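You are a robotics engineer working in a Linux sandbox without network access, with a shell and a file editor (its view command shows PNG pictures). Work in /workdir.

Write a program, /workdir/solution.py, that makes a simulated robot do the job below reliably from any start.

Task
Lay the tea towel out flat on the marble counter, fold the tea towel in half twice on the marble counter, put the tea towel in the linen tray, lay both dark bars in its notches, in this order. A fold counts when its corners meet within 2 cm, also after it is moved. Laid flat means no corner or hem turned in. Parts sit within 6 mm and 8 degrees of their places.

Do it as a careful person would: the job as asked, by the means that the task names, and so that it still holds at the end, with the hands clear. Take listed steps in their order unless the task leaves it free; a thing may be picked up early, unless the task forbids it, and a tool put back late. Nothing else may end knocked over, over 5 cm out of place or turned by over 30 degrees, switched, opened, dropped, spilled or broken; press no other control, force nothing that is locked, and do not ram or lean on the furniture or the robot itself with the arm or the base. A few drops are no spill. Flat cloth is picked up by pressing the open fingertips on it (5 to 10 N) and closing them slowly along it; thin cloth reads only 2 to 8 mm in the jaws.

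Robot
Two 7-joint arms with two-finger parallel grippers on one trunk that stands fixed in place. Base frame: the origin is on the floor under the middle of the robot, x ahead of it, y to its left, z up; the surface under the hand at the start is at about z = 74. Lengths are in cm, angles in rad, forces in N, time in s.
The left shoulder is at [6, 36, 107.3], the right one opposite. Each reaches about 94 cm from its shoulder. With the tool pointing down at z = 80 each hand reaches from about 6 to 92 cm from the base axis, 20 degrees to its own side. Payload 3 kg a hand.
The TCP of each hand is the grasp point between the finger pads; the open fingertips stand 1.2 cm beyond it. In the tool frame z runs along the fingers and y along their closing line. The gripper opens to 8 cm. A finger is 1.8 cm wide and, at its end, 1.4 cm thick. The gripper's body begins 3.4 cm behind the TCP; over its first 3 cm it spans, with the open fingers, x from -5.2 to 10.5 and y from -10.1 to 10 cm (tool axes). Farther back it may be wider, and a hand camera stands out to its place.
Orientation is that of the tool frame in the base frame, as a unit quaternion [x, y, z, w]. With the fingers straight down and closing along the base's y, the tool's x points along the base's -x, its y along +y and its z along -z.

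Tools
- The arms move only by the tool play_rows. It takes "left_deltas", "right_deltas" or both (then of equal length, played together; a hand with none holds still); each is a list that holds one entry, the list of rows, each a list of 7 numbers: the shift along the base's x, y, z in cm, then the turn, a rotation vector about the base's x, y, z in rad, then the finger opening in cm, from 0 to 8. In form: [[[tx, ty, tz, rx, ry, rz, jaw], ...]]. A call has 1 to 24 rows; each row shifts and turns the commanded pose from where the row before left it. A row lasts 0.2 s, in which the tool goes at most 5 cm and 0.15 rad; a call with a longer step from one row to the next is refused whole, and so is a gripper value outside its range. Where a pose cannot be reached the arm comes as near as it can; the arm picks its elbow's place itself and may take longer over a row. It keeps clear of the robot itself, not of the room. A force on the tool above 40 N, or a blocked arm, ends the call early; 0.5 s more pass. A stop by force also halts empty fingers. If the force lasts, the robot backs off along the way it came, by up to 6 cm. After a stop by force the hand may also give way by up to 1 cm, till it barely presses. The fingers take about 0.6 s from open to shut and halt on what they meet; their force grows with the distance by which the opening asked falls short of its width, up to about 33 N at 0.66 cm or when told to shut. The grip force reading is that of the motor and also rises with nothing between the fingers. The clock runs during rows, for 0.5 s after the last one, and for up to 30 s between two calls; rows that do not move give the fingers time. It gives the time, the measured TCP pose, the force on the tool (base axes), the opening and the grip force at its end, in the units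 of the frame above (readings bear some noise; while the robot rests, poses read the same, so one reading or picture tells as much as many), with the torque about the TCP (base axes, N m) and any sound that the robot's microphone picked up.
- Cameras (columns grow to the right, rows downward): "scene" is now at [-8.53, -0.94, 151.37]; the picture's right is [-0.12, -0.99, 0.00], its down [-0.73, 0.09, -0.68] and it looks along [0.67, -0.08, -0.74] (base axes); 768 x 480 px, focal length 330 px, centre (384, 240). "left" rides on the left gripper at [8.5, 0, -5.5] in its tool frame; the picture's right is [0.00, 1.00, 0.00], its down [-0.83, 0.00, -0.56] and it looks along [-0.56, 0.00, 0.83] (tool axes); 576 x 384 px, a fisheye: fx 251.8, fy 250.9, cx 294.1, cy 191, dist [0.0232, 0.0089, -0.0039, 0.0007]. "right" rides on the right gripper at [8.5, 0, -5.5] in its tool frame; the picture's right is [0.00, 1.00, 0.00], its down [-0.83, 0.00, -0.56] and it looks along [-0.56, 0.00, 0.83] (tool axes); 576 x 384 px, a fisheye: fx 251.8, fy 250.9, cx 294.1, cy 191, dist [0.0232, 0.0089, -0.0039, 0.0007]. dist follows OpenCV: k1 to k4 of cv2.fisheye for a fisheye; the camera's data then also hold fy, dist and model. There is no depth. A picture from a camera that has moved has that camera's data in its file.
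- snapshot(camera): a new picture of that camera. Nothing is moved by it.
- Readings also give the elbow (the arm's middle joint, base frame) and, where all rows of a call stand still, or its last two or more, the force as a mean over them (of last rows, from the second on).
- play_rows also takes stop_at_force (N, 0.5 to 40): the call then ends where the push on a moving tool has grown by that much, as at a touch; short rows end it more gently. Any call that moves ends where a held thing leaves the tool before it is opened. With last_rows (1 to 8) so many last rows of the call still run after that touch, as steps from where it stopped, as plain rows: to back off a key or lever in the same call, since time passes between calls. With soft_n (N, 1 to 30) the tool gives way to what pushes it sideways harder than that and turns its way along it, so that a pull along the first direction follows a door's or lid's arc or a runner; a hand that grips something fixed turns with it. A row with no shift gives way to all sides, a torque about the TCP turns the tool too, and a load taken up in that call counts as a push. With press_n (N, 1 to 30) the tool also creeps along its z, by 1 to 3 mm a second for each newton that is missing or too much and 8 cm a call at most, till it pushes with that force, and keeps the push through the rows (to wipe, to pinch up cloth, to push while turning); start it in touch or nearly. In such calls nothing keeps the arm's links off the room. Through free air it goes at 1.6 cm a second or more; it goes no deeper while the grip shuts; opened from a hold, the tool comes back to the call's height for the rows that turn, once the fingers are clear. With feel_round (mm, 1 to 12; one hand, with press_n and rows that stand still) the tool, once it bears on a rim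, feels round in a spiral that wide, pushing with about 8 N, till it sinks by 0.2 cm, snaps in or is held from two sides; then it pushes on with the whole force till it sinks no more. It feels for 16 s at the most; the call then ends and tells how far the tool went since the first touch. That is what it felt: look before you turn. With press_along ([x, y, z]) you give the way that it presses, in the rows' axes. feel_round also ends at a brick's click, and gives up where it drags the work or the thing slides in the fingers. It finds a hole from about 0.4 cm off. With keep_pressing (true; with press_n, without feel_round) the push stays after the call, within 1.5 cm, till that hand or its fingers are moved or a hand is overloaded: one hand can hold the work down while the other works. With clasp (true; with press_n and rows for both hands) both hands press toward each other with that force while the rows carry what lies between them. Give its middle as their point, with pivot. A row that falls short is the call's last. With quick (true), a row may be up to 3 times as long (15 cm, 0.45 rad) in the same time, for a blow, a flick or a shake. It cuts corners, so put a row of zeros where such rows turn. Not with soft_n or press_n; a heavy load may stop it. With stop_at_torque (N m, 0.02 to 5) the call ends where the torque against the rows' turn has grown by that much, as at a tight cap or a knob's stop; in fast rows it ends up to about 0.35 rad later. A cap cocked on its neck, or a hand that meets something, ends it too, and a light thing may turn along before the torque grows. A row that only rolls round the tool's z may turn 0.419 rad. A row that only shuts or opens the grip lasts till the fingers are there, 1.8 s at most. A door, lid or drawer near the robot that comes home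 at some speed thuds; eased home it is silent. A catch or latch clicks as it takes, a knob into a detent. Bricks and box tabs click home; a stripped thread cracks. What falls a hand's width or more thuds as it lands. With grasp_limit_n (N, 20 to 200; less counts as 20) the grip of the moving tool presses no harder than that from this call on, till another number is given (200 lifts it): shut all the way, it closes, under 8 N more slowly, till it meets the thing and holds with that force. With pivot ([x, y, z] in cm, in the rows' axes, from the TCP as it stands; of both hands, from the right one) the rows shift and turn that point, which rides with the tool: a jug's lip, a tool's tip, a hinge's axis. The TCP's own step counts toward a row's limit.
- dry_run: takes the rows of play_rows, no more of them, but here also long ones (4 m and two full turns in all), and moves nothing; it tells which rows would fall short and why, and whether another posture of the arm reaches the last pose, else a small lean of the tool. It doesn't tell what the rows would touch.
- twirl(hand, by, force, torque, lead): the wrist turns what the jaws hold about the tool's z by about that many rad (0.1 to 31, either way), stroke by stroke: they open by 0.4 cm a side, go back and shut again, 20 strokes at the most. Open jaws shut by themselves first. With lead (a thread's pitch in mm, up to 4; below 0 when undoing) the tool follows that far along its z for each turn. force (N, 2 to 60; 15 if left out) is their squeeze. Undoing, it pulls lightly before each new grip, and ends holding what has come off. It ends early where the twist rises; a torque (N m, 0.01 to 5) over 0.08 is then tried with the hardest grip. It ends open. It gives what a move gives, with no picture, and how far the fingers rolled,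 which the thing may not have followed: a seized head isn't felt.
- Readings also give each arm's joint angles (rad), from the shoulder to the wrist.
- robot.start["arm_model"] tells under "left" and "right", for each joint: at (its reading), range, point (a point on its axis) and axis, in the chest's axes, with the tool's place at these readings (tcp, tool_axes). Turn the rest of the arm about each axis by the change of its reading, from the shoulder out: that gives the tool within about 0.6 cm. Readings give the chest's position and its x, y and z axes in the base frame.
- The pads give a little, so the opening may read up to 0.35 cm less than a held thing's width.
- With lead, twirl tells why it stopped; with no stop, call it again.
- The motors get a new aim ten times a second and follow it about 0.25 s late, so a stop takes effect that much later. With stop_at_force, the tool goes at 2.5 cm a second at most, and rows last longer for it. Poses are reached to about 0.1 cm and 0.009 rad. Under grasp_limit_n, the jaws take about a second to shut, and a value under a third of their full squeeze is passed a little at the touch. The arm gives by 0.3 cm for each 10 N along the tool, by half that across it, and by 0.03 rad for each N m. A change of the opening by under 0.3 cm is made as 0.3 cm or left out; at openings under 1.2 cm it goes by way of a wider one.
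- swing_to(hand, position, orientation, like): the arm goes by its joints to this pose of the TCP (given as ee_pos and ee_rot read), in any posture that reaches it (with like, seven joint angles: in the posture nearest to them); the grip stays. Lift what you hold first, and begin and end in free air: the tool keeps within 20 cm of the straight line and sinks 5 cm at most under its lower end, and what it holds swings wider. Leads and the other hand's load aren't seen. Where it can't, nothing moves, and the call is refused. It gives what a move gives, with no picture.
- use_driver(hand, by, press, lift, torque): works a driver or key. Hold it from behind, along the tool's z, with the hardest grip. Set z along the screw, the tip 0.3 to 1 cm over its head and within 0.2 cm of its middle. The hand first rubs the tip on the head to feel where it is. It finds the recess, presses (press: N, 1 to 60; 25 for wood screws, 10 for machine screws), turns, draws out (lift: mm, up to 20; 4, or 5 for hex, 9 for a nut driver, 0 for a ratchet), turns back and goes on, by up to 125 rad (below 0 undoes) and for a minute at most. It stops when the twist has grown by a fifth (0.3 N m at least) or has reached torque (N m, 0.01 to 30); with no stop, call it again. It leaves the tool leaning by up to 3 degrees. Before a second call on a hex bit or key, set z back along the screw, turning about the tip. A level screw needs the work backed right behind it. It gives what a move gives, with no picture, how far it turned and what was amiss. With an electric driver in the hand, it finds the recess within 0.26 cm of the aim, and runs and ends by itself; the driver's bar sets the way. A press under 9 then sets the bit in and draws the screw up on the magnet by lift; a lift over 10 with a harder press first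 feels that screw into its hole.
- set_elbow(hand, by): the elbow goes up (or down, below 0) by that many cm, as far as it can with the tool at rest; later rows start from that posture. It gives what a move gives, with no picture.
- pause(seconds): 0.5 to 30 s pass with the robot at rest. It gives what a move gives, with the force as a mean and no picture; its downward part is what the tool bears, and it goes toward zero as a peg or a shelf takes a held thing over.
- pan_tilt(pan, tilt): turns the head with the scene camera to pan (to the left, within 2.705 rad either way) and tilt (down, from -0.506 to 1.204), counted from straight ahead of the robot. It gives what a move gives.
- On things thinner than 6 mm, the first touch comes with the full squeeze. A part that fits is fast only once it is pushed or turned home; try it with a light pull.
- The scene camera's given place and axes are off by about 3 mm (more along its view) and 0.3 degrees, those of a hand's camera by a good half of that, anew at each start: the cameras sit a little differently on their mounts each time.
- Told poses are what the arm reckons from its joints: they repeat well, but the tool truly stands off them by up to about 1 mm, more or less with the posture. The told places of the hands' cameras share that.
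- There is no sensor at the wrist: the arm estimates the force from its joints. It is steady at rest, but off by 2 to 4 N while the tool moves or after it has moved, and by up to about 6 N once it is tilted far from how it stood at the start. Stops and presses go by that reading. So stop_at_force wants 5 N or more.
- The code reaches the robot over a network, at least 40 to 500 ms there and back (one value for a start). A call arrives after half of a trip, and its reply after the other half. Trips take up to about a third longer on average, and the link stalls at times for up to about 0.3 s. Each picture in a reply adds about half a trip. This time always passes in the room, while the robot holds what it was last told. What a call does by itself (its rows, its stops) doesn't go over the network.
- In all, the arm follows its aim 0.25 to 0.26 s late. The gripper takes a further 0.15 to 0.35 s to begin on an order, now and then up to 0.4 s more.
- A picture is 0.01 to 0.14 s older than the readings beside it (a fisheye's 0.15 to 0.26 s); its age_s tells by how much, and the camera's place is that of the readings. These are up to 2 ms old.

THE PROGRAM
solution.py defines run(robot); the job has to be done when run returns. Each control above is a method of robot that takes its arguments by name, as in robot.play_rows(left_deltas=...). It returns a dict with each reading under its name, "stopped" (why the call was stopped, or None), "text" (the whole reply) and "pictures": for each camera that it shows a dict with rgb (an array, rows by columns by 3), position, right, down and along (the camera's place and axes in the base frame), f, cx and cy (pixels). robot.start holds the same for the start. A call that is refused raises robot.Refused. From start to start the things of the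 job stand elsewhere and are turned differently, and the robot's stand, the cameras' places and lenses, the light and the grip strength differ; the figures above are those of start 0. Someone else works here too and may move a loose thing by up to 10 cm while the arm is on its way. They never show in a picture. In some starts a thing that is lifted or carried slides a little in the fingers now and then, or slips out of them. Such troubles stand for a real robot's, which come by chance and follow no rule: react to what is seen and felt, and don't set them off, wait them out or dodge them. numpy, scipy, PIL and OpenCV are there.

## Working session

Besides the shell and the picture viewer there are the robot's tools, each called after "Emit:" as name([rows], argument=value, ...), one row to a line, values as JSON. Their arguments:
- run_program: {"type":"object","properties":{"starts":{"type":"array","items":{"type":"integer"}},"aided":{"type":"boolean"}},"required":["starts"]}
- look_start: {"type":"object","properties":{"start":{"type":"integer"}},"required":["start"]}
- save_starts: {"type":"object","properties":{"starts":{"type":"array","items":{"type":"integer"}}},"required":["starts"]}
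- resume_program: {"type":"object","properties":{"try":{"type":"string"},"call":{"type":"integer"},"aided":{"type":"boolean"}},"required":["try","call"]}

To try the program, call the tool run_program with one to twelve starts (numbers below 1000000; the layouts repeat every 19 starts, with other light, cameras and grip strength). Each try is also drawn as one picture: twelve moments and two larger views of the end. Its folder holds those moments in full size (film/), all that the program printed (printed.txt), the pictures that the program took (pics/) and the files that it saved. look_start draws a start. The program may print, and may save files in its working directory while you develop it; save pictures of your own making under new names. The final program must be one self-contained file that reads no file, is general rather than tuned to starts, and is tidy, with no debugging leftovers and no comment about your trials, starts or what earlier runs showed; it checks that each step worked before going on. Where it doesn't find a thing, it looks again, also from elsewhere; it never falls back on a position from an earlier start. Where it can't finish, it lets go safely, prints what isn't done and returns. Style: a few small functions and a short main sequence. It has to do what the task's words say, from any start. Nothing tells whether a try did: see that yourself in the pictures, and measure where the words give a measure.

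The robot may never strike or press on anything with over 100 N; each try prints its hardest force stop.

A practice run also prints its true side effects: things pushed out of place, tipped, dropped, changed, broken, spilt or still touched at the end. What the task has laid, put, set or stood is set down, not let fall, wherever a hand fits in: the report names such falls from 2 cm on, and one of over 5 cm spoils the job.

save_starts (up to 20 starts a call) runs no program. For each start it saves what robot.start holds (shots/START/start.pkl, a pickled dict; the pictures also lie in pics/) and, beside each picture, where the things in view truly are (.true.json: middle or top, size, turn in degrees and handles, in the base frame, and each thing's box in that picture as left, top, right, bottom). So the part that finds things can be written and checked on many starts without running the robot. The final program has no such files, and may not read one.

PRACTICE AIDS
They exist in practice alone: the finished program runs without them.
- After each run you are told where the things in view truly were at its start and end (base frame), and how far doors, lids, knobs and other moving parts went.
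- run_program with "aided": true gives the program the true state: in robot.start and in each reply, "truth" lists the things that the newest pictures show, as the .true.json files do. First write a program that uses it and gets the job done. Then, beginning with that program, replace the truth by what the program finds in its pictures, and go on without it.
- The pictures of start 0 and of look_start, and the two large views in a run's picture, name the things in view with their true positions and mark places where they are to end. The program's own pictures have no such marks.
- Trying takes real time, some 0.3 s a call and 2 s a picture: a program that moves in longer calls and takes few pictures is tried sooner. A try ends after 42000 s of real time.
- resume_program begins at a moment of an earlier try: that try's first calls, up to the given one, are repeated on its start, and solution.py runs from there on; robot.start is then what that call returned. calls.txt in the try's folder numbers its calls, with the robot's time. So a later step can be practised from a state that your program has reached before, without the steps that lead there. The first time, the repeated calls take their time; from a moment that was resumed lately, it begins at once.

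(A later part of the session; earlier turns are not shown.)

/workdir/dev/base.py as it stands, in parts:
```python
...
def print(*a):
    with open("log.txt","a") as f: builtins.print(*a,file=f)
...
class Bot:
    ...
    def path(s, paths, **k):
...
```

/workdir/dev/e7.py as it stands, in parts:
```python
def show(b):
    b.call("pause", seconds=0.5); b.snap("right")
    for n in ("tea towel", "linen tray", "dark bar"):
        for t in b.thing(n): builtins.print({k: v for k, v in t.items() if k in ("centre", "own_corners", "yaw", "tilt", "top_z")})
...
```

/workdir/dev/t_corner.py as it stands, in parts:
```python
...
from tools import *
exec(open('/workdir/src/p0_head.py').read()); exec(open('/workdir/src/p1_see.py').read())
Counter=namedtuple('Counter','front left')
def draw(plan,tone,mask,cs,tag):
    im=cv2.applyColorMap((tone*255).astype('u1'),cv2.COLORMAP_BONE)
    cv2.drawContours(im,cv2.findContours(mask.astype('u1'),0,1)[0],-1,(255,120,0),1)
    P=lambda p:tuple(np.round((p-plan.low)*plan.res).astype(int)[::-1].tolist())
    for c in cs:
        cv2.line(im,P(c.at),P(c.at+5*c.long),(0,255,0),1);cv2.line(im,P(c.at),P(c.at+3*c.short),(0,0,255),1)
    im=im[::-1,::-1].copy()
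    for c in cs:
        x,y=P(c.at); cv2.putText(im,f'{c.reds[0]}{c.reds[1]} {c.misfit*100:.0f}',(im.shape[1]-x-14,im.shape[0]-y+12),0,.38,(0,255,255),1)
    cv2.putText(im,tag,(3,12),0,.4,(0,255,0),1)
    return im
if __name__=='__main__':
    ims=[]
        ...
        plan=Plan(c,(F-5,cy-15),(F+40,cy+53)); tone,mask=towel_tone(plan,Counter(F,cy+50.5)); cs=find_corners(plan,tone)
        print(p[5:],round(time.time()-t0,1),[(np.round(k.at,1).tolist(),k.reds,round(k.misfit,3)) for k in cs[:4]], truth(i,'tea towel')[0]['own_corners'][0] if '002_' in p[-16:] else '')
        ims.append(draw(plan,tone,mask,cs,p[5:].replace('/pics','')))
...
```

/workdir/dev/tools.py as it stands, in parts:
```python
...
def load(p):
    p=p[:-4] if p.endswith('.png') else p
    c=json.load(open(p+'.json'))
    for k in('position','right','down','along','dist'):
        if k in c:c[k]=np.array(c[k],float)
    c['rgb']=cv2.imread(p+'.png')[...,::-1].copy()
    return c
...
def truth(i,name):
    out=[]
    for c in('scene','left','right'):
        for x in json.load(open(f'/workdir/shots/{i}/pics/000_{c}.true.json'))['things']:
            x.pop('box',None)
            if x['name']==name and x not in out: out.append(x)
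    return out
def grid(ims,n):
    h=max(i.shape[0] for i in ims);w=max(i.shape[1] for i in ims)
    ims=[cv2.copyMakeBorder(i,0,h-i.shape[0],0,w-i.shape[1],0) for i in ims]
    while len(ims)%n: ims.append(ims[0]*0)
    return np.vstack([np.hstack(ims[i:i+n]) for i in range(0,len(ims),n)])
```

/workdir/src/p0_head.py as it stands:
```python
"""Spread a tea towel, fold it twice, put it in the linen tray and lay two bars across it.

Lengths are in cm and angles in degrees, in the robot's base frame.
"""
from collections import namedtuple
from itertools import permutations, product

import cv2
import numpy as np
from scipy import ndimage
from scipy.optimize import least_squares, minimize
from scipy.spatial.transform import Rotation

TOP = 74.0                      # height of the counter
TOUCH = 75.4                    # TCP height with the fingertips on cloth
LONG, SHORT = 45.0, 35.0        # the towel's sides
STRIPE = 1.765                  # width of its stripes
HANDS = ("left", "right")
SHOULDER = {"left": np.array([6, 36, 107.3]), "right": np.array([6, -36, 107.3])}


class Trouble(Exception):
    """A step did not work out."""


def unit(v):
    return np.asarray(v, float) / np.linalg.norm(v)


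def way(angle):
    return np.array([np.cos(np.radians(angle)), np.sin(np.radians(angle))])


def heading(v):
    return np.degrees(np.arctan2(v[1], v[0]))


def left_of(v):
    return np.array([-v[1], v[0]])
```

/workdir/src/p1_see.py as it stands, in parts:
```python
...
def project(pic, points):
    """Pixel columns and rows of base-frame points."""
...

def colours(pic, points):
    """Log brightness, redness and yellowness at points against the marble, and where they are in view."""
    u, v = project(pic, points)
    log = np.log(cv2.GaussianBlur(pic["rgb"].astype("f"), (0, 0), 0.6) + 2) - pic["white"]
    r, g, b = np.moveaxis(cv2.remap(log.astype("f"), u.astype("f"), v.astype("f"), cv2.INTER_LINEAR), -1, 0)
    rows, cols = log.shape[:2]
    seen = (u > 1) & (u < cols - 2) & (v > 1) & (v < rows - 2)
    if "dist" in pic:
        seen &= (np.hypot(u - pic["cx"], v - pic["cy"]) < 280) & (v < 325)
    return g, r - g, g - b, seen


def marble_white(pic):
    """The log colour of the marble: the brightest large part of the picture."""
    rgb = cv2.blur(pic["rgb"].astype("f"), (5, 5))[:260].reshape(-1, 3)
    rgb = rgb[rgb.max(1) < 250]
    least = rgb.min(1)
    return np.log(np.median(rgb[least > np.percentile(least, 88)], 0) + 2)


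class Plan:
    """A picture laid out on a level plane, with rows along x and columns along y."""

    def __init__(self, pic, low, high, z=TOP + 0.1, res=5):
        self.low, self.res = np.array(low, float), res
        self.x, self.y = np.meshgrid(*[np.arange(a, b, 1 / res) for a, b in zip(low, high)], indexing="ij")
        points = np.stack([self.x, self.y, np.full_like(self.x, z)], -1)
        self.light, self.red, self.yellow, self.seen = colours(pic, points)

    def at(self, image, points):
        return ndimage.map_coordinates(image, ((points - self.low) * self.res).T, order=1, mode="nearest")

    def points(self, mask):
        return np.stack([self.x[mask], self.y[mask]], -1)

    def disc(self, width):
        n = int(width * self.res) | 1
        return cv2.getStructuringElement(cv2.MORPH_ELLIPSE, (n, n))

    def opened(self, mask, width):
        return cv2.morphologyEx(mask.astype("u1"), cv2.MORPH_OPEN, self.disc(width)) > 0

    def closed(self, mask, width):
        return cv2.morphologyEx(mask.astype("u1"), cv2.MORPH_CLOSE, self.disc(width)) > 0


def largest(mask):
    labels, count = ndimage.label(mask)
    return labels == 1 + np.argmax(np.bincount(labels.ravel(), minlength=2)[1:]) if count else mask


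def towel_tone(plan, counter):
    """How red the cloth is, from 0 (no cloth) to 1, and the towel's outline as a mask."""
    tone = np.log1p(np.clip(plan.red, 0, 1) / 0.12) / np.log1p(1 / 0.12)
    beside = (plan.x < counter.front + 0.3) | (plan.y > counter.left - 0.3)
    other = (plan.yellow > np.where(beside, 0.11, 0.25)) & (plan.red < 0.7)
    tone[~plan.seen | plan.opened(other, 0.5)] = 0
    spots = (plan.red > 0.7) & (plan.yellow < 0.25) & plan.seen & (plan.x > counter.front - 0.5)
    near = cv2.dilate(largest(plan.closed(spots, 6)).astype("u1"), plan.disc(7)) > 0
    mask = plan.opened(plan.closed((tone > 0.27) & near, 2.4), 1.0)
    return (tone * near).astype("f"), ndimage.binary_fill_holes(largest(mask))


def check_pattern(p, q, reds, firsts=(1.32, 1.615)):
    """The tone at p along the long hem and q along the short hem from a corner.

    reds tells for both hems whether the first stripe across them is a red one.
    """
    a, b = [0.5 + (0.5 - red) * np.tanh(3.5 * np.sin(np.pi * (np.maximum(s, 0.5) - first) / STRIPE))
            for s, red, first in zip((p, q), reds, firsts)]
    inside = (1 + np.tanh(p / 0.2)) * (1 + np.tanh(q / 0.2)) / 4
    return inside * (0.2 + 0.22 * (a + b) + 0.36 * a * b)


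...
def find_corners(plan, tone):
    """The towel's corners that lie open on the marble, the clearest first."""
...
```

View /workdir/v/a.png

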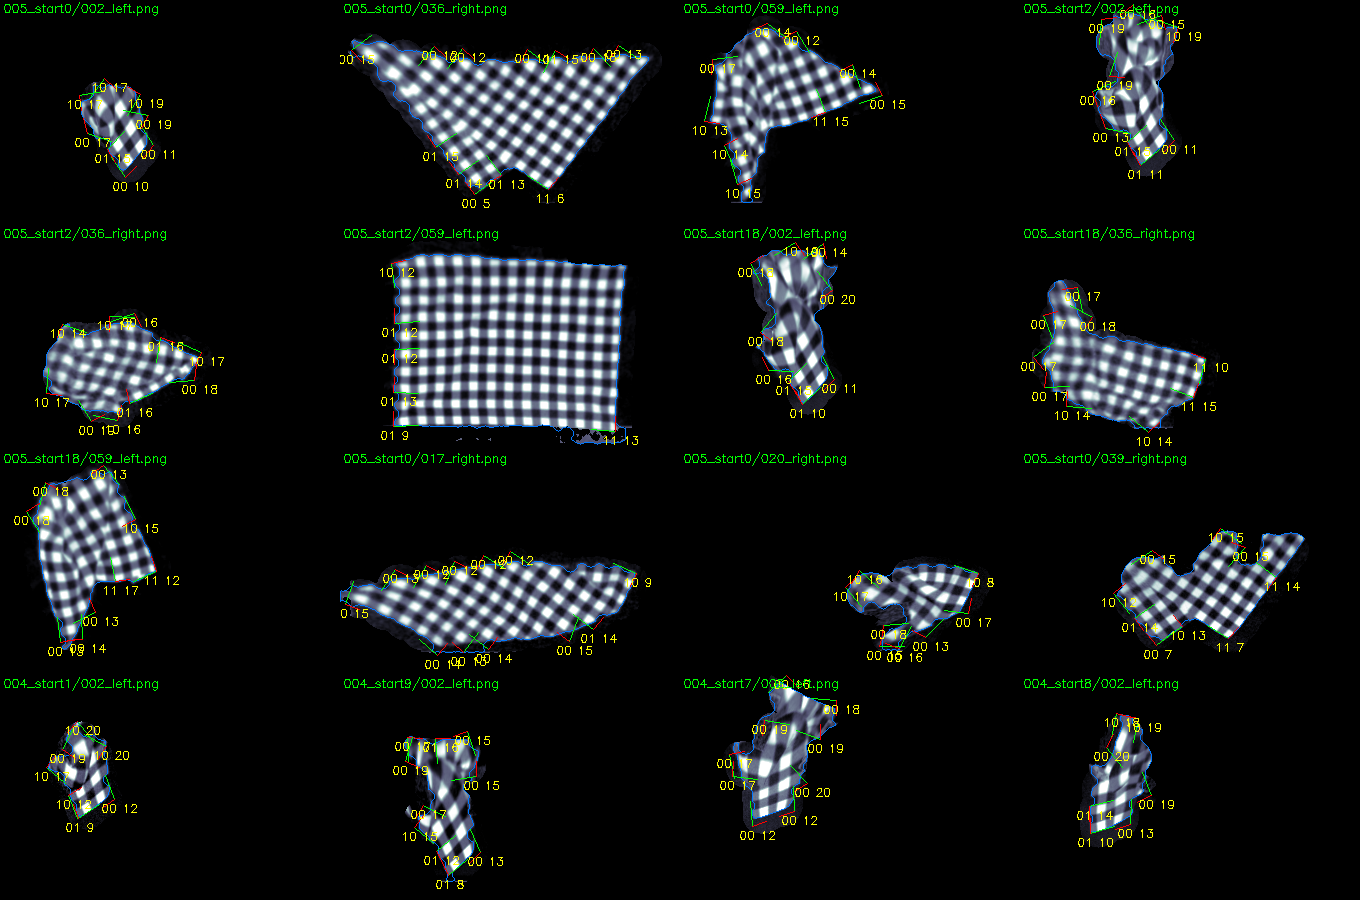

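```bash
cd /workdir; python - <<'E'
s=open('src/p1_see.py').read()
a=s.index('def towel_tone'); b=s.index('def check_pattern')
s=s[:a]+'''def towel_tone(plan, counter):
    """How red the cloth is, from 0 (no cloth) to 1, and the towel's outline as a mask."""
    beside = (plan.x < counter.front + 0.3) | (plan.y > counter.left - 0.3)
    spots = (plan.red > 0.7) & (plan.yellow < 0.25) & plan.seen & (plan.x > counter.front - 0.5)
    near = cv2.dilate(largest(plan.closed(spots, 6)).astype("u1"), plan.disc(7.5)) > 0
    tint = plan.red + 0.8 * plan.yellow
    marble = (plan.seen & ~near & ~beside & (np.abs(tint) < 0.15) & (plan.light > -1.2)).astype("f")
    spread = lambda image: cv2.GaussianBlur(image, (0, 0), 4 * plan.res)
    tint = tint - spread(tint * marble) / (spread(marble) + 1e-4)
    tone = np.log1p(np.clip(tint, 0, 1) / 0.1) / np.log1p(10)
    other = (plan.yellow > np.where(beside, 0.11, 0.25)) & (plan.red < 0.7)
    tone[~plan.seen | ~near | plan.opened(other, 0.5)] = 0
    mask = plan.opened(plan.closed(tone > 0.33, 2.4), 1.0)
    return tone.astype("f"), ndimage.binary_fill_holes(largest(mask))


'''+s[b:]
open('src/p1_see.py','w').write(s)
E
cat > /tmp/a.py <<'E'
import sys;sys.path.insert(0,'/workdir/dev')
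from t_corner import *
np.set_printoptions(linewidth=220,precision=2,suppress=True)
ims=[]
for p,at in (('005_start0/pics/036_right',(47.5,2.2)),('005_start0/pics/039_right',(47.5,2.2)),('005_start0/pics/036_right',(46.6,16.9)),('005_start2/pics/002_left',(47.2,24.6)),('004_start1/pics/002_left',(47,38.2)),('004_start7/pics/002_left',(41.4,24.2)),('005_start0/pics/002_left',(51,19.4)),('005_start0/pics/020_right',(60.8,-15.8))):
    i=int(p.split('start')[1].split('/')[0]); t=truth(i,'marble counter')[0]['top']; F=t[0]-29.5; cy=t[1]
    c=load('runs/'+p); c['white']=marble_white(c)
    plan=Plan(c,(F-5,cy-15),(F+40,cy+53)); tone,mask=towel_tone(plan,Counter(F,cy+50.5)); cs=find_corners(plan,tone)
    k=min(cs,key=lambda k:np.linalg.norm(k.at-at)); print(p,k.at,k.reds,k.misfit,np.degrees(np.arccos(k.long@k.short)))
    P,Q=np.mgrid[-2.5:7:.125,-2.5:7:.125]; o=plan.at(tone,k.at+np.outer(P,k.long)+np.outer(Q,k.short)).reshape(P.shape); m=check_pattern(P,Q,k.reds)
    for q in (0.8,2.5): j=int((q+2.5)*8); print(o[12:70:2,j]);
    ims.append(cv2.resize(cv2.applyColorMap((np.clip(np.vstack([o,m]),0,1)*255).astype('u1'),cv2.COLORMAP_TURBO),None,fx=2.3,fy=2.3))
cv2.imwrite('v/a.png',grid(ims,8))
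E
python /tmp/a.py
```

```text
005_start0/pics/036_right [47.51  2.21] (1, 1) 0.09086873598102703 97.26879379833464
[0.05 0.07 0.06 0.17 0.5  0.87 1.   1.   1.   0.89 0.69 0.57 0.54 0.54 0.55 0.61 0.77 0.96 1.   1.   1.   1.   0.98 0.8  0.62 0.55 0.54 0.55 0.56]
[0.   0.   0.   0.09 0.31 0.49 0.54 0.54 0.52 0.45 0.35 0.27 0.24 0.24 0.25 0.28 0.39 0.5  0.54 0.54 0.55 0.54 0.5  0.42 0.33 0.28 0.26 0.26 0.27]
005_start0/pics/039_right [47.62  2.17] (1, 1) 0.08536222754534718 99.72424519274101
[0.06 0.08 0.04 0.07 0.45 0.93 1.   1.   1.   0.83 0.6  0.52 0.5  0.51 0.5  0.61 0.88 1.   1.   1.   1.   1.   0.92 0.65 0.52 0.5  0.5  0.5  0.52]
[0.03 0.01 0.01 0.09 0.39 0.49 0.5  0.5  0.49 0.39 0.25 0.18 0.22 0.19 0.19 0.24 0.39 0.49 0.51 0.51 0.5  0.49 0.47 0.34 0.22 0.18 0.18 0.21 0.21]
005_start0/pics/036_right [46.42 16.9 ] (0, 0) 0.05808406206249086 93.25291632656023
[0.01 0.03 0.03 0.03 0.09 0.19 0.23 0.23 0.24 0.32 0.44 0.5  0.52 0.52 0.52 0.52 0.46 0.33 0.27 0.27 0.26 0.23 0.26 0.34 0.46 0.53 0.54 0.54 0.54]
[0.   0.   0.01 0.05 0.22 0.42 0.49 0.5  0.54 0.66 0.87 0.99 1.   1.   1.   1.   0.89 0.67 0.55 0.52 0.51 0.52 0.55 0.65 0.89 1.   1.   1.   1.  ]
005_start2/pics/002_left [47.24 24.79] (0, 1) 0.08413122555886496 78.94704394602391
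[0.1  0.1  0.09 0.08 0.26 0.51 0.53 0.53 0.52 0.58 0.87 1.   1.   1.   1.   1.   0.94 0.66 0.53 0.51 0.51 0.5  0.5  0.6  0.88 1.   1.   1.   1.  ]
[0.   0.   0.   0.   0.1  0.2  0.21 0.22 0.21 0.26 0.4  0.49 0.5  0.51 0.5  0.5  0.44 0.29 0.2  0.19 0.18 0.17 0.19 0.23 0.38 0.48 0.49 0.5  0.51]
004_start1/pics/002_left [46.69 38.25] (0, 1) 0.08444702170545343 78.46070275278464
[0.07 0.11 0.11 0.08 0.2  0.48 0.49 0.49 0.52 0.58 0.85 0.99 1.   1.   1.   1.   0.95 0.61 0.47 0.45 0.44 0.43 0.43 0.63 0.93 1.   1.   1.   1.  ]
[0.05 0.01 0.02 0.01 0.09 0.19 0.18 0.21 0.16 0.25 0.39 0.48 0.49 0.49 0.5  0.5  0.41 0.17 0.09 0.04 0.01 0.   0.   0.05 0.25 0.37 0.38 0.39 0.39]
004_start7/pics/002_left [40.24 24.35] (0, 0) 0.11510431959328783 80.7214195528266
[0.12 0.15 0.12 0.13 0.14 0.1  0.12 0.12 0.09 0.38 0.52 0.55 0.55 0.55 0.54 0.54 0.46 0.28 0.27 0.28 0.28 0.29 0.29 0.39 0.51 0.53 0.5  0.5  0.43]
[0.13 0.15 0.12 0.12 0.12 0.12 0.12 0.12 0.14 0.68 1.   1.   1.   1.   1.   1.   0.79 0.56 0.55 0.55 0.55 0.59 0.6  0.85 1.   1.   1.   1.   1.  ]
005_start0/pics/002_left [49.86 18.77] (0, 0) 0.10670444808586001 78.30349439574154
[0.04 0.05 0.05 0.04 0.04 0.05 0.04 0.02 0.08 0.37 0.5  0.51 0.51 0.5  0.49 0.47 0.34 0.19 0.19 0.18 0.18 0.18 0.19 0.32 0.46 0.49 0.47 0.48 0.48]
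[0.05 0.07 0.04 0.05 0.04 0.01 0.03 0.02 0.11 0.82 1.   1.   1.   1.   1.   0.97 0.66 0.48 0.47 0.47 0.47 0.47 0.5  0.73 0.97 1.   1.   1.   1.  ]
005_start0/pics/020_right [ 60.83 -15.85] (1, 0) 0.08230238503761554 83.03014417825415
[0.   0.   0.   0.01 0.29 0.49 0.5  0.5  0.5  0.48 0.33 0.23 0.22 0.23 0.23 0.25 0.29 0.39 0.48 0.5  0.5  0.51 0.5  0.4  0.26 0.22 0.23 0.23 0.22]
[0.   0.   0.01 0.06 0.64 1.   1.   1.   1.   0.96 0.73 0.56 0.52 0.53 0.53 0.54 0.55 0.64 0.85 0.9  0.85 0.84 0.79 0.6  0.52 0.53 0.53 0.53 0.67]
```

View /workdir/v/a.png

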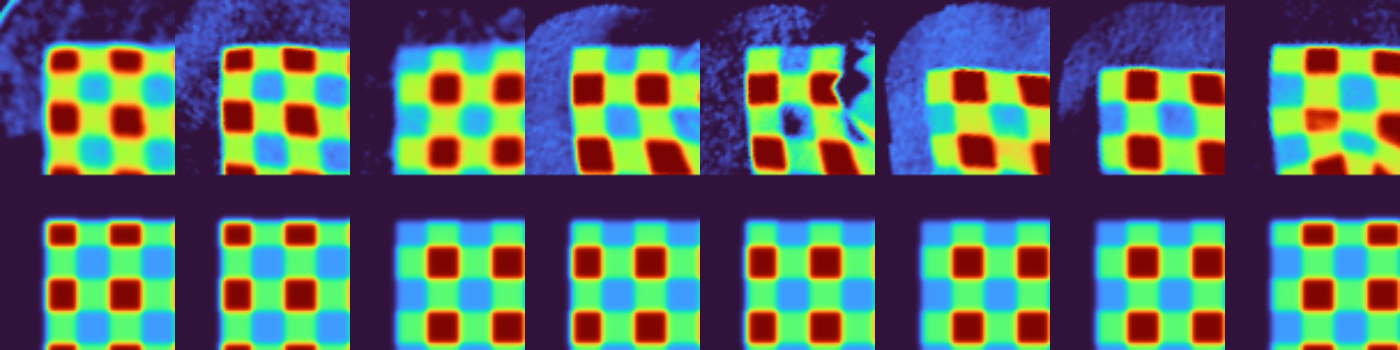

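```bash
cd /workdir; python - <<'E'
s=open('src/p1_see.py').read()
a=s.index('def towel_tone')
s=s[:a]+'''class Cloth(Plan):
    """A plan of the towel: tone runs from 0 (no cloth) to 1 (red check), mask is its outline."""

    def __init__(self, pic, counter, z=TOP + 0.1):
        super().__init__(pic, (counter.front - 10, counter.left - 80), (counter.front + 50, counter.left + 6), z)
        beside = (self.x < counter.front + 0.3) | (self.y > counter.left - 0.3)
        spots = (self.red > 0.7) & (self.yellow < 0.25) & self.seen & (self.x > counter.front - 0.5)
        spots = self.opened(spots, 0.5)
        near = cv2.dilate(largest(self.closed(spots, 6)).astype("u1"), self.disc(9)) > 0
        tint = self.red + 0.8 * self.yellow
        marble = (self.seen & ~near & ~beside & (np.abs(tint) < 0.15) & (self.light > -1.2)).astype("f")
        spread = lambda image: cv2.GaussianBlur(image, (0, 0), 4 * self.res)
        tint = tint - spread(tint * marble) / (spread(marble) + 1e-4)
        self.tone = (np.log1p(np.clip(tint, 0, 1) / 0.1) / np.log1p(10)).astype("f")
        other = (self.yellow > np.where(beside, 0.11, 0.25)) & (self.red < 0.7)
        self.tone[~self.seen | ~near | self.opened(other, 0.5)] = 0
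        self.mask = ndimage.binary_fill_holes(largest(self.opened(self.closed(self.tone > 0.36, 2.4), 1.0)))


def check_pattern(p, q, reds, firsts=(1.32, 1.615)):
    """The tone at p along the long hem and q along the short hem from a corner.

    reds tells for both hems whether the first stripe across them is a red one.
    """
    a, b = [0.5 + (0.5 - red) * np.tanh(2.7 * np.sin(np.pi * (np.maximum(s, 0.5) - first) / STRIPE))
            for s, red, first in zip((p, q), reds, firsts)]
    inside = (1 + np.tanh(p / 0.2)) * (1 + np.tanh(q / 0.2)) / 4
    return inside * np.minimum(0.22 + 0.3 * (a + b) + 0.4 * a * b, 1)


def corner_weight(p, q):
    """How much each spot round a corner counts: most of all the bare marble next to it."""
    edge = np.minimum(p, q)
    weight = (edge > -2) * (np.maximum(p, q) < 5.2) * np.exp(-(p * p + q * q) / 25) * np.where(edge < -0.3, 2, 1)
    return weight / weight.sum()


Corner = namedtuple("Corner", "at long short reds misfit")


def fit_corner(cloth, at, long, short, reds):
    """Refine a corner's place and the directions of its hems against the check pattern."""
    p, q = np.mgrid[-1.9:5.2:0.25, -1.9:5.2:0.25].reshape(2, -1)
    model, weight = check_pattern(p, q, reds), corner_weight(p, q)
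    spots = lambda s: s[:2] + np.outer(p, s[2:4]) + np.outer(q, s[4:])

    def residual(s):
        error = cloth.at(cloth.tone, spots(s)) - model
        stretch = [np.hypot(*s[2:4]) - 1, np.hypot(*s[4:]) - 1, 0.15 * s[2:4] @ s[4:]]
        return np.r_[np.sqrt(weight) * (error - np.clip(weight @ error, -0.1, 0.1)), 0.3 * np.array(stretch)]

    s = least_squares(residual, np.r_[at, long, short], x_scale=[1, 1, .2, .2, .2, .2], max_nfev=25).x
    unseen = weight @ (1 - cloth.at(cloth.seen.astype("f"), spots(s)))
    return Corner(s[:2], unit(s[2:4]), unit(s[4:]), reds, np.linalg.norm(residual(s)) + 0.3 * unseen)


def find_corners(cloth, limit=0.2):
    """The towel's corners that lie open on the marble, the clearest first."""
    offsets = np.moveaxis(np.mgrid[-7:7.01:2 / cloth.res, -7:7.01:2 / cloth.res], 0, -1)
    small = cv2.GaussianBlur(cloth.tone, (0, 0), 1)[::2, ::2]
    blur = lambda image, kernel: cv2.filter2D(image, -1, kernel.astype("f"), borderType=cv2.BORDER_CONSTANT)
    hems = [np.array([way(a), way(a + span)]) for a in range(0, 360, 10) for span in (78, 98)]
    fits = []
    for reds in product((0, 1), repeat=2):
        errors = []
        for hem in hems:
            p, q = np.moveaxis(offsets @ np.linalg.inv(hem), -1, 0)
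            model, weight = check_pattern(p, q, reds, (1.47, 1.47)), corner_weight(p, q)
            errors.append(blur(small ** 2, weight) - 2 * blur(small, weight * model) + (weight * model ** 2).sum())
        error, best = np.min(errors, 0), np.argmin(errors, 0)
        dips = np.argwhere((error == ndimage.minimum_filter(error, 5)) & (error < 0.035))
        for dip in sorted(dips, key=lambda d: error[tuple(d)])[:4]:
            at, (u, v) = cloth.low + dip * 2 / cloth.res, hems[best[tuple(dip)]]
            fits += [fit_corner(cloth, at, u, v, reds), fit_corner(cloth, at, v, u, reds[::-1])]
    corners = []
    for fit in sorted(fits, key=lambda c: c.misfit):
        if fit.misfit < limit and all(np.linalg.norm(fit.at - c.at) > 4 for c in corners):
            corners.append(fit)
    return corners


'''
open('src/p1_see.py','w').write(s)
s=open('dev/t_corner.py').read()
s=s.replace("plan=Plan(c,(F-5,cy-15),(F+40,cy+53)); tone,mask=towel_tone(plan,Counter(F,cy+50.5)); cs=find_corners(plan,tone)","plan=Cloth(c,Counter(F,cy+50.5)); tone,mask=plan.tone,plan.mask; cs=find_corners(plan,.13)")
s=s.replace("round(k.misfit,3)","round(float(k.misfit),3)").replace("    return im\n","    return im[35:-15,10:-60]\n").replace("(3,12)","(13,47)")
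open('dev/t_corner.py','w').write(s)
E
python dev/t_corner.py runs/005_start{0,2,18}/pics/{002_left,036_right,059_left}.png runs/005_start0/pics/{017,020,039}_right.png runs/004_start{1,9,7,8}/pics/002_left.png
```

```text
005_start0/pics/002_left.png 1.3 [([51.0, 19.3], (0, 1), 0.057), ([57.0, 14.0], (0, 1), 0.099), ([63.0, 29.2], (0, 0), 0.128)] [51.0, 19.4, 74.1]
005_start0/pics/036_right.png 1.2 [([47.5, 2.2], (1, 1), 0.041), ([46.8, 17.1], (0, 0), 0.048), ([75.8, 6.4], (0, 0), 0.12), ([75.8, 19.3], (0, 0), 0.121)] 
005_start0/pics/059_left.png 1.2 [([61.0, 38.8], (1, 0), 0.113), ([80.3, 26.2], (0, 0), 0.114), ([66.5, 3.1], (0, 0), 0.118)] 
005_start2/pics/002_left.png 1.2 [([47.3, 24.7], (0, 1), 0.063), ([52.1, 18.4], (0, 0), 0.099), ([64.3, 19.6], (0, 0), 0.123)] [47.2, 24.6, 74.1]
005_start2/pics/036_right.png 1.2 [([61.7, 22.7], (0, 0), 0.128), ([53.6, 8.9], (1, 1), 0.128)] 
005_start2/pics/059_left.png 1.3 [([40.0, 38.2], (0, 1), 0.057), ([72.7, 38.8], (1, 0), 0.093), ([72.4, -8.3], (1, 1), 0.107)] 
005_start18/pics/002_left.png 1.2 [([49.4, 24.3], (0, 1), 0.06), ([55.4, 18.8], (0, 1), 0.1), ([70.5, 25.4], (0, 0), 0.121)] [49.5, 24.2, 74.1]
005_start18/pics/036_right.png 1.3 [([58.6, 11.8], (1, 1), 0.072), ([49.1, 40.4], (0, 0), 0.108), ([50.9, 13.2], (0, 0), 0.128)] 
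005_start18/pics/059_left.png 1.2 [([61.1, 17.7], (1, 1), 0.082), ([82.1, 27.9], (0, 0), 0.107)] 
005_start0/pics/017_right.png 1.2 [([60.8, -15.4], (1, 0), 0.067), ([61.1, 32.7], (0, 0), 0.119), ([62.2, 27.1], (0, 0), 0.125), ([64.5, 15.2], (0, 0), 0.128)] 
005_start0/pics/020_right.png 1.2 [([60.8, -15.8], (1, 0), 0.056)] 
005_start0/pics/039_right.png 1.3 [([47.7, 2.1], (1, 1), 0.051), ([46.5, 16.7], (0, 0), 0.053)] 
004_start1/pics/002_left.png 1.2 [([46.7, 38.2], (0, 1), 0.075), ([51.3, 31.7], (0, 1), 0.099), ([51.1, 40.1], (1, 0), 0.122)] [47.0, 38.2, 74.1]
004_start9/pics/002_left.png 1.1 [([35.3, 32.2], (0, 1), 0.084), ([40.6, 26.5], (0, 1), 0.105), ([44.8, 38.9], (1, 0), 0.125)] [35.4, 32.4, 74.1]
004_start7/pics/002_left.png 1.1 [([41.5, 24.3], (0, 1), 0.065), ([43.2, 16.4], (0, 0), 0.105), ([60.6, 11.1], (0, 0), 0.122)] [41.4, 24.2, 74.1]
004_start8/pics/002_left.png 1.2 [([48.6, 34.7], (0, 1), 0.069), ([50.6, 27.0], (0, 0), 0.117), ([74.6, 29.1], (0, 0), 0.127)] [49.0, 34.7, 74.1]
```

View /workdir/v/a.png

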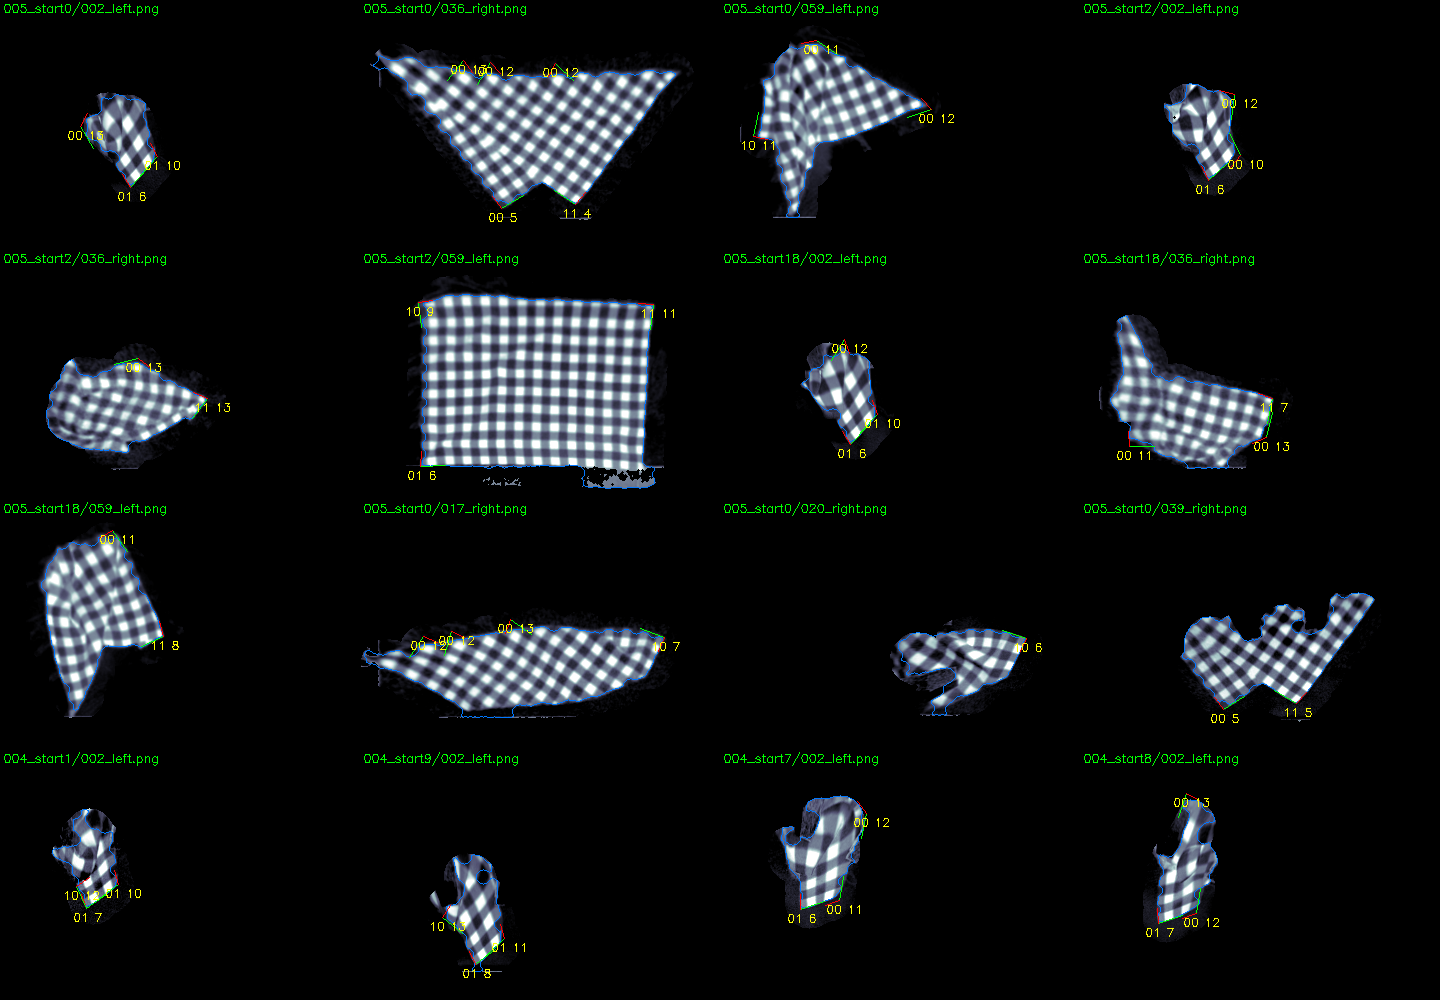

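```bash
cd /workdir; python - <<'E'
s=open('src/p1_see.py').read()
a=s.index('def colours'); b=s.index('class Plan')
s=s[:a]+'''def marble_white(rgb):
    """The log colour of the marble: the brightest large part of a picture."""
    rgb = cv2.blur(rgb.astype("f"), (5, 5))[:260].reshape(-1, 3)
    rgb = rgb[rgb.max(1) < 250]
    least = rgb.min(1)
    return np.log(np.median(rgb[least > np.percentile(least, 88)], 0) + 2)


def balanced(pic, white):
    """The picture with its log colours against the marble's."""
    return {**pic, "log": (np.log(cv2.GaussianBlur(pic["rgb"].astype("f"), (0, 0), 0.6) + 2) - white).astype("f")}


def colours(pic, points):
    """Brightness, redness and yellowness at a grid of points, and which of them are in view."""
    u, v = project(pic, points)
    r, g, b = np.moveaxis(cv2.remap(pic["log"], u.astype("f"), v.astype("f"), cv2.INTER_LINEAR), -1, 0)
    rows, cols = pic["log"].shape[:2]
    seen = (u > 1) & (u < cols - 2) & (v > 1) & (v < rows - 2)
    if "dist" in pic:
        seen &= (np.hypot(u - pic["cx"], v - pic["cy"]) < 280) & (v < 325)
    return g, r - g, g - b, seen


'''+s[b:]
s=s.replace('''        other = (self.yellow > np.where(beside, 0.11, 0.25)) & (self.red < 0.7)
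''','''        other = ((self.yellow > np.where(beside, 0.12, 0.25)) | beside & (self.light < -0.8)) & (self.red < 0.7)
''')
open('src/p1_see.py','w').write(s)
s=open('dev/t_corner.py').read()
s=s.replace("c['white']=marble_white(c)","c=balanced(c,marble_white(c['rgb']))").replace("Counter=namedtuple('Counter','front left')","exec(open('/workdir/src/p2_things.py').read())")
open('dev/t_corner.py','w').write(s)
E
cat > src/p2_things.py <<'E'
Counter = namedtuple("Counter", "front left")
Pose = namedtuple("Pose", "at angle")


def commonest(values, within=0.7):
    """The value round which most of the values gather."""
    values = np.asarray(values)
    close = np.abs(values[:, None] - values) < within
    return float(np.median(values[close[close.sum(1).argmax()]]))


def find_counter(pic):
    """The front and left edges of the marble."""
    plan = Plan(pic, (20, -80), (100, 80), TOP, res=4)
    pale = (np.abs(plan.red) < 0.13) & (np.abs(plan.yellow) < 0.1) & (plan.light > -0.85) & plan.seen
    marble = largest(plan.opened(plan.closed(pale, 0.8), 4))
    if marble.sum() < 1200 * plan.res ** 2:
        return None
    front = commonest(plan.x[marble.argmax(0), 0][marble.any(0)])
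    rows = marble.any(1) & (plan.x[:, 0] < front + 30)
    return Counter(front, commonest(plan.y[0, -1 - marble[:, ::-1].argmax(1)][rows]))


def find_card(pics, counter):
    """Points along the foot of the printed card at the back, from the plane in which two views of its print agree."""
    across, up = np.meshgrid(np.arange(-40, 40, 0.7), np.arange(0, 18, 0.7))

    def card(s):
        foot = np.array([s[0], counter.left - 45]) + across[..., None] * way(90 + s[1])
        return np.dstack([foot + (up * np.sin(np.radians(s[2])))[..., None] * way(s[1]),
                          TOP + up * np.cos(np.radians(s[2]))])

    def prints(s):
        views = [colours(pic, card(s)) for pic in pics]
        return [np.clip(-red - yellow - 0.2, 0, 0.4) * views[0][3] * views[1][3] for _, red, yellow, _ in views]

    def discord(s):
        a, b = prints(s)
        return -(a * b).sum() / np.sqrt((a * a).sum() * (b * b).sum() + 1)

    guess = min(product(counter.front + np.arange(28, 56, 1.5), range(-24, 25, 6), (10, 25)), key=discord)
    best = minimize(discord, guess, method="Nelder-Mead", options={"initial_simplex": guess + np.eye(4, 3) * (1, 4, 6)})
    if best.fun > -0.6:
        return None
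    printed = across[np.minimum(*prints(best.x)) > 0.1]
    return card(best.x)[0, (across[0] > printed.min() - 5) & (across[0] < printed.max() + 5), :2]


def woodiness(red, yellow):
    return np.clip((np.minimum(yellow - 0.1, 2 * red + 0.1)) / 0.35, 0, 1)


def find_tray(pic, counter):
    """The rough pose of the tray, with its angle along the notched walls."""
    plan = Plan(pic, (counter.front, counter.left - 115), (counter.front + 59, counter.left - 50), TOP + 3, res=3)
    wood = plan.opened(plan.closed((woodiness(plan.red, plan.yellow) > 0.6) & plan.seen, 1.5), 0.5)
    labels, count = ndimage.label(wood)
    for k in range(count):
        at, size, angle = cv2.minAreaRect(plan.points(labels == k + 1).astype("f"))
        if abs(max(size) - TRAY[0]) < 4.5 and abs(min(size) - TRAY[1]) < 4.5:
            return Pose(np.array(at), (angle + 90 * (size[1] > size[0]) + 90) % 180 - 90)
    return None


def fit_tray(pic, rough):
    """The exact pose of the tray, from its outline as seen from above it."""
    along, out = np.meshgrid(np.linspace(-0.45, 0.45, 31), np.arange(-0.5, 0.9, 0.1))
    ends = [np.dstack([s * (TRAY[0] / 2 + out), along * TRAY[1], 0 * out + END_WALL]) for s in (-1, 1)]
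    sides = [np.dstack([along * TRAY[0], s * (TRAY[1] / 2 + out), 0 * out + RIM]) for s in (-1, 1)]
    outline, inside = np.vstack(ends + sides), np.vstack([0.5 - 0.5 * np.tanh(out / 0.15)] * 4)

    def misfit(s):
        points = outline @ Rotation.from_euler("z", s[2], degrees=True).as_matrix().T + [s[0], s[1], 0]
        _, red, yellow, _ = colours(pic, points)
        return np.abs(woodiness(red, yellow) - inside).mean()

    steps = np.arange(-2, 2.1, 0.5)
    guess = min((np.r_[rough.at, rough.angle] + d for d in product(steps, steps, (-3, 0, 3))), key=misfit)
    best = minimize(misfit, guess, method="Nelder-Mead", options={"initial_simplex": guess + np.eye(4, 3) * (.3, .3, 1)})
    return Pose(best.x[:2], best.x[2]) if best.fun < 0.25 else None


def find_bars(pic, counter, z=TOP + BAR[1] / 2):
    """The poses of the dark bars whose middles are at height z."""
    plan = Plan(pic, (counter.front - 4, counter.left - 125), (counter.front + 55, counter.left - 40), z, res=4)
    dark = ((plan.red > 0.2) & (plan.red < 0.75) & (plan.yellow < 0.3) & (plan.yellow > 0.03) & (plan.light < -0.55)
            & plan.seen & (plan.x > counter.front + 0.2))
    dark = plan.opened(dark, 0.8).astype("f")
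    offsets = np.moveaxis(np.mgrid[-14:14.01:1 / plan.res, -14:14.01:1 / plan.res], 0, -1)
    angles, scores = np.arange(-180, 0, 3), []
    for angle in angles:
        p, q = np.abs(offsets @ way(angle)), np.abs(offsets @ way(angle + 90))
        core, flank = (p < BAR[0] / 2) & (q < 0.7), (p < BAR[0] / 2) & (q > 1.5) & (q < 2.3)
        scores.append(cv2.filter2D(dark, -1, (core / core.sum() - 0.6 * flank / flank.sum()).astype("f")))
    score, bars = np.max(scores, 0), []
    while score.max() > 0.6:
        i, j = np.unravel_index(score.argmax(), score.shape)
        at, u = np.array([plan.x[i, j], plan.y[i, j]]), way(angles[np.argmax([s[i, j] for s in scores])])
        p, q = [(plan.x - at[0]) * v[0] + (plan.y - at[1]) * v[1] for v in (u, left_of(u))]
        body = largest((dark > 0) & (np.abs(p) < 16) & (np.abs(q) < 1.7))
        slope, side = np.polyfit(p[body], q[body], 1)
        first, last = np.percentile(p[body], (0.5, 99.5))
        if abs(last - first - BAR[0]) < 2:
            middle = (first + last) / 2
            bars.append(Pose(at + middle * u + (side + slope * middle) * left_of(u), heading(u + slope * left_of(u))))
        score[(np.abs(p) < 16) & (np.abs(q) < 1.7)] = 0
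    return bars


E
python - <<'E'
s=open('/workdir/src/p0_head.py').read()
s=s.replace('HANDS =','''TRAY = (28.0, 22.8)             # outer size of the tray
RIM, END_WALL = 78.6, 77.3      # heights of its notched walls and of its end walls
NOTCH = 6.0                     # the notches lie this far from its middle
BAR = (24.4, 1.6)               # length and thickness of a bar
HANDS =''')
open('/workdir/src/p0_head.py','w').write(s)
E
cat > /tmp/a.py <<'E'
import sys;sys.path.insert(0,'/workdir/dev')
from t_corner import *
R=lambda v,n=1:None if v is None else np.round(np.array(v,float),n).tolist()
for i in range(19):
    t=truth(i,'marble counter')[0]['top']; C=Counter(t[0]-29.5,t[1]+50.5)
    P={k:load(f'shots/{i}/pics/000_{k}') for k in('scene','left','right')}; P={k:balanced(c,marble_white(c['rgb'])) for k,c in P.items()}
    c=[find_counter(P[k]) for k in ('scene','left')]
    card=find_card([P['left'],P['right']],C)
    tr=[find_tray(P[k],C) for k in('scene','right')]; T=truth(i,'linen tray')[0]; T=np.array((T.get('top') or T['centre'])[:2])
    bs=find_bars(P['scene'],C); B=np.array([b['centre'][:2]+[b['yaw']] for b in truth(i,'dark bar')])
    def be(b): k=np.linalg.norm(B[:,:2]-b.at,axis=1).argmin(); return R([*(b.at-B[k,:2]),(b.angle-B[k,2]+90)%180-90])
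    print(i,[None if x is None else R(np.subtract(x,C)) for x in c],'card',None if card is None else R(card[[0,-1]]-[C.front,t[1]],0),'tray',[None if x is None else R([*(x.at-T),x.angle]) for x in tr],[be(b) for b in bs])
c=load('runs/002_start0/pics/003_right'); c=balanced(c,marble_white(c['rgb'])); C=Counter(45.5,41.5); r=find_tray(c,C); print(r,fit_tray(c,r),find_bars(c,C))
c=load('runs/011_start2/pics/163_right'); c=balanced(c,marble_white(c['rgb'])); C=Counter(40.4,46.5); r=find_tray(c,C); print(r,fit_tray(c,Pose(np.array([68,-41]),0)),find_bars(c,C))
c=load('runs/008_start2/pics/200_right'); c=balanced(c,marble_white(c['rgb'])); C=Counter(40.4,46.5); r=find_tray(c,C); print(r,fit_tray(c,Pose(np.array([68,-41]),0)),find_bars(c,C,78.1))
E
time python /tmp/a.py
```

```text
0 [[-1.5, 0.5], [-0.5, 0.0]] card [[46.0, -24.0], [41.0, -4.0]] tray [[0.3, -0.2, 0.0], [-0.7, -0.7, 0.0]] [[1.3, -0.2, 0.1], [1.4, -0.2, 0.7]]
1 [[-1.2, 0.2], [8.3, 0.0]] card [[36.0, -8.0], [38.0, 31.0]] tray [[0.6, -0.2, 0.0], [0.6, -0.8, 0.0]] [[1.1, -0.1, -0.0], [0.9, 0.1, 0.7]]
2 [[-2.4, 0.0], [-0.2, 0.5]] card [[41.0, -17.0], [35.0, 17.0]] tray [None, [-1.3, -0.7, 0.0]] [[-0.4, -0.5, 0.1], [-0.5, -0.4, -1.2]]
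3 [[-1.5, -0.2], [-1.0, 0.0]] card [[43.0, -14.0], [52.0, 7.0]] tray [[-0.2, -0.7, 0.0], [-0.7, -0.8, 0.0]] [[0.8, -0.7, -0.2], [0.8, -0.5, 0.1]]
4 [[-2.2, 0.8], [-0.5, 0.2]] card [[38.0, -17.0], [44.0, 21.0]] tray [[-1.2, 0.0, 0.0], [-1.0, -0.8, 0.0]] [[-0.2, 0.3, -1.0], [-0.2, 0.5, -0.8]]
5 [[-1.5, 0.8], [-0.2, -0.2]] card [[49.0, -4.0], [54.0, 9.0]] tray [[-0.5, 2.2, 0.0], [-0.8, -1.2, 0.0]] [[0.9, 0.5, -0.8], [1.1, 0.5, 0.1]]
6 [[-2.2, 0.2], [-0.5, 0.5]] card [[38.0, -13.0], [43.0, 29.0]] tray [[-1.2, 0.2, 0.0], [0.2, -0.5, 0.0]] [[-0.1, 0.0, 0.1], [0.0, -0.0, 0.5]]
7 [[-1.8, 0.5], [-0.5, 0.2]] card [[40.0, -15.0], [46.0, 26.0]] tray [[-0.3, 0.5, 0.0], [0.0, -0.8, 0.0]] [[-0.0, 0.4, 0.4], [-0.0, 0.3, -0.0]]
8 [[-1.7, 0.8], [3.6, 0.2]] card [[36.0, -11.0], [37.0, 31.0]] tray [[-0.1, 0.0, 0.0], [0.1, -0.5, 0.0]] [[0.4, -0.1, 0.2], [0.5, -0.2, -1.3]]
9 [[-1.4, 0.5], [59.6, -0.2]] card [[40.0, -19.0], [30.0, 22.0]] tray [[0.2, -0.3, 0.0], [0.6, -0.7, 0.0]] [[0.6, -0.4, 0.3], [0.5, -0.4, -0.3]]
10 [[-1.7, -0.2], [-0.4, -17.4]] card [[42.0, -6.0], [37.0, 35.0]] tray [[-0.4, 0.0, 0.0], [0.6, -0.5, 0.0]] [[0.4, -0.0, 0.2], [0.4, -0.0, 0.3]]
11 [[-1.9, 0.5], [-0.4, 0.2]] card [[45.0, -29.0], [49.0, 7.0]] tray [[-0.6, 0.8, 0.0], [-0.6, -0.7, 0.0]] [[0.2, 0.6, 0.3], [0.3, 0.6, -0.9]]
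12 [[-1.9, 0.0], [8.8, 0.5]] card [[46.0, -21.0], [39.0, 20.0]] tray [[-0.9, -0.2, 0.0], [-0.6, -0.5, 0.0]] [[0.3, -0.5, -0.4], [0.3, -0.3, 0.1]]
13 [[-1.7, -0.5], [-0.2, 0.2]] card [[45.0, -16.0], [33.0, -0.0]] tray [[-0.1, -0.7, 0.0], None] [[0.9, -0.6, 0.0], [0.8, -0.6, 0.1]]
14 [[-2.2, 0.0], [-0.4, 0.2]] card [[33.0, -4.0], [40.0, 34.0]] tray [[-3.1, 0.2, 0.0], [-1.3, -0.3, 0.0]] [[0.2, 0.2, 0.9], [0.2, 0.2, 0.7]]
15 [[-2.4, 0.0], [-0.4, 0.0]] card [[37.0, -21.0], [44.0, 16.0]] tray [[-3.4, -0.5, 0.0], [-0.6, -0.5, 0.0]] [[0.2, -0.6, 0.6]]
16 [[-1.9, 1.5], [-0.2, 0.0]] card [[30.0, -18.0], [42.0, 19.0]] tray [[-0.7, 1.3, 0.8], [0.1, 0.0, 0.0]] [[0.5, 1.1, 0.2], [0.5, 1.1, -1.3]]
17 [[-1.8, 0.0], [13.0, 0.2]] card [[45.0, -10.0], [36.0, 31.0]] tray [[0.0, -0.5, 0.0], [-0.5, -0.5, 0.0]] [[0.6, -0.5, -0.5], [0.7, -0.5, -0.1]]
18 [[-2.2, 0.2], [-0.4, 0.5]] card [[51.0, -20.0], [36.0, -6.0]] tray [[-1.9, 0.3, 0.0], [-0.8, -0.7, 0.0]] [[-0.2, 0.2, 0.4], [-0.3, 0.3, -0.4]]
Pose(at=array([ 74.        , -47.33333588]), angle=0.0) Pose(at=array([ 73.02473131, -47.39294786]), angle=np.float64(-0.015028531120820962)) []
Pose(at=array([ 68.56666565, -42.        ]), angle=0.0) Pose(at=array([ 67.85850319, -42.13791684]), angle=np.float64(-0.276662720730072)) []
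Pose(at=array([ 73.29882812, -41.78533936]), angle=86.42366027832031) Pose(at=array([ 67.40649103, -42.00028473]), angle=np.float64(-0.9008270179398333)) [Pose(at=array([ 74.24827565, -41.44625   ]), angle=np.float64(-92.12170604118201))]
real	0m15.999s
user	0m15.813s
sys	0m0.232s
```

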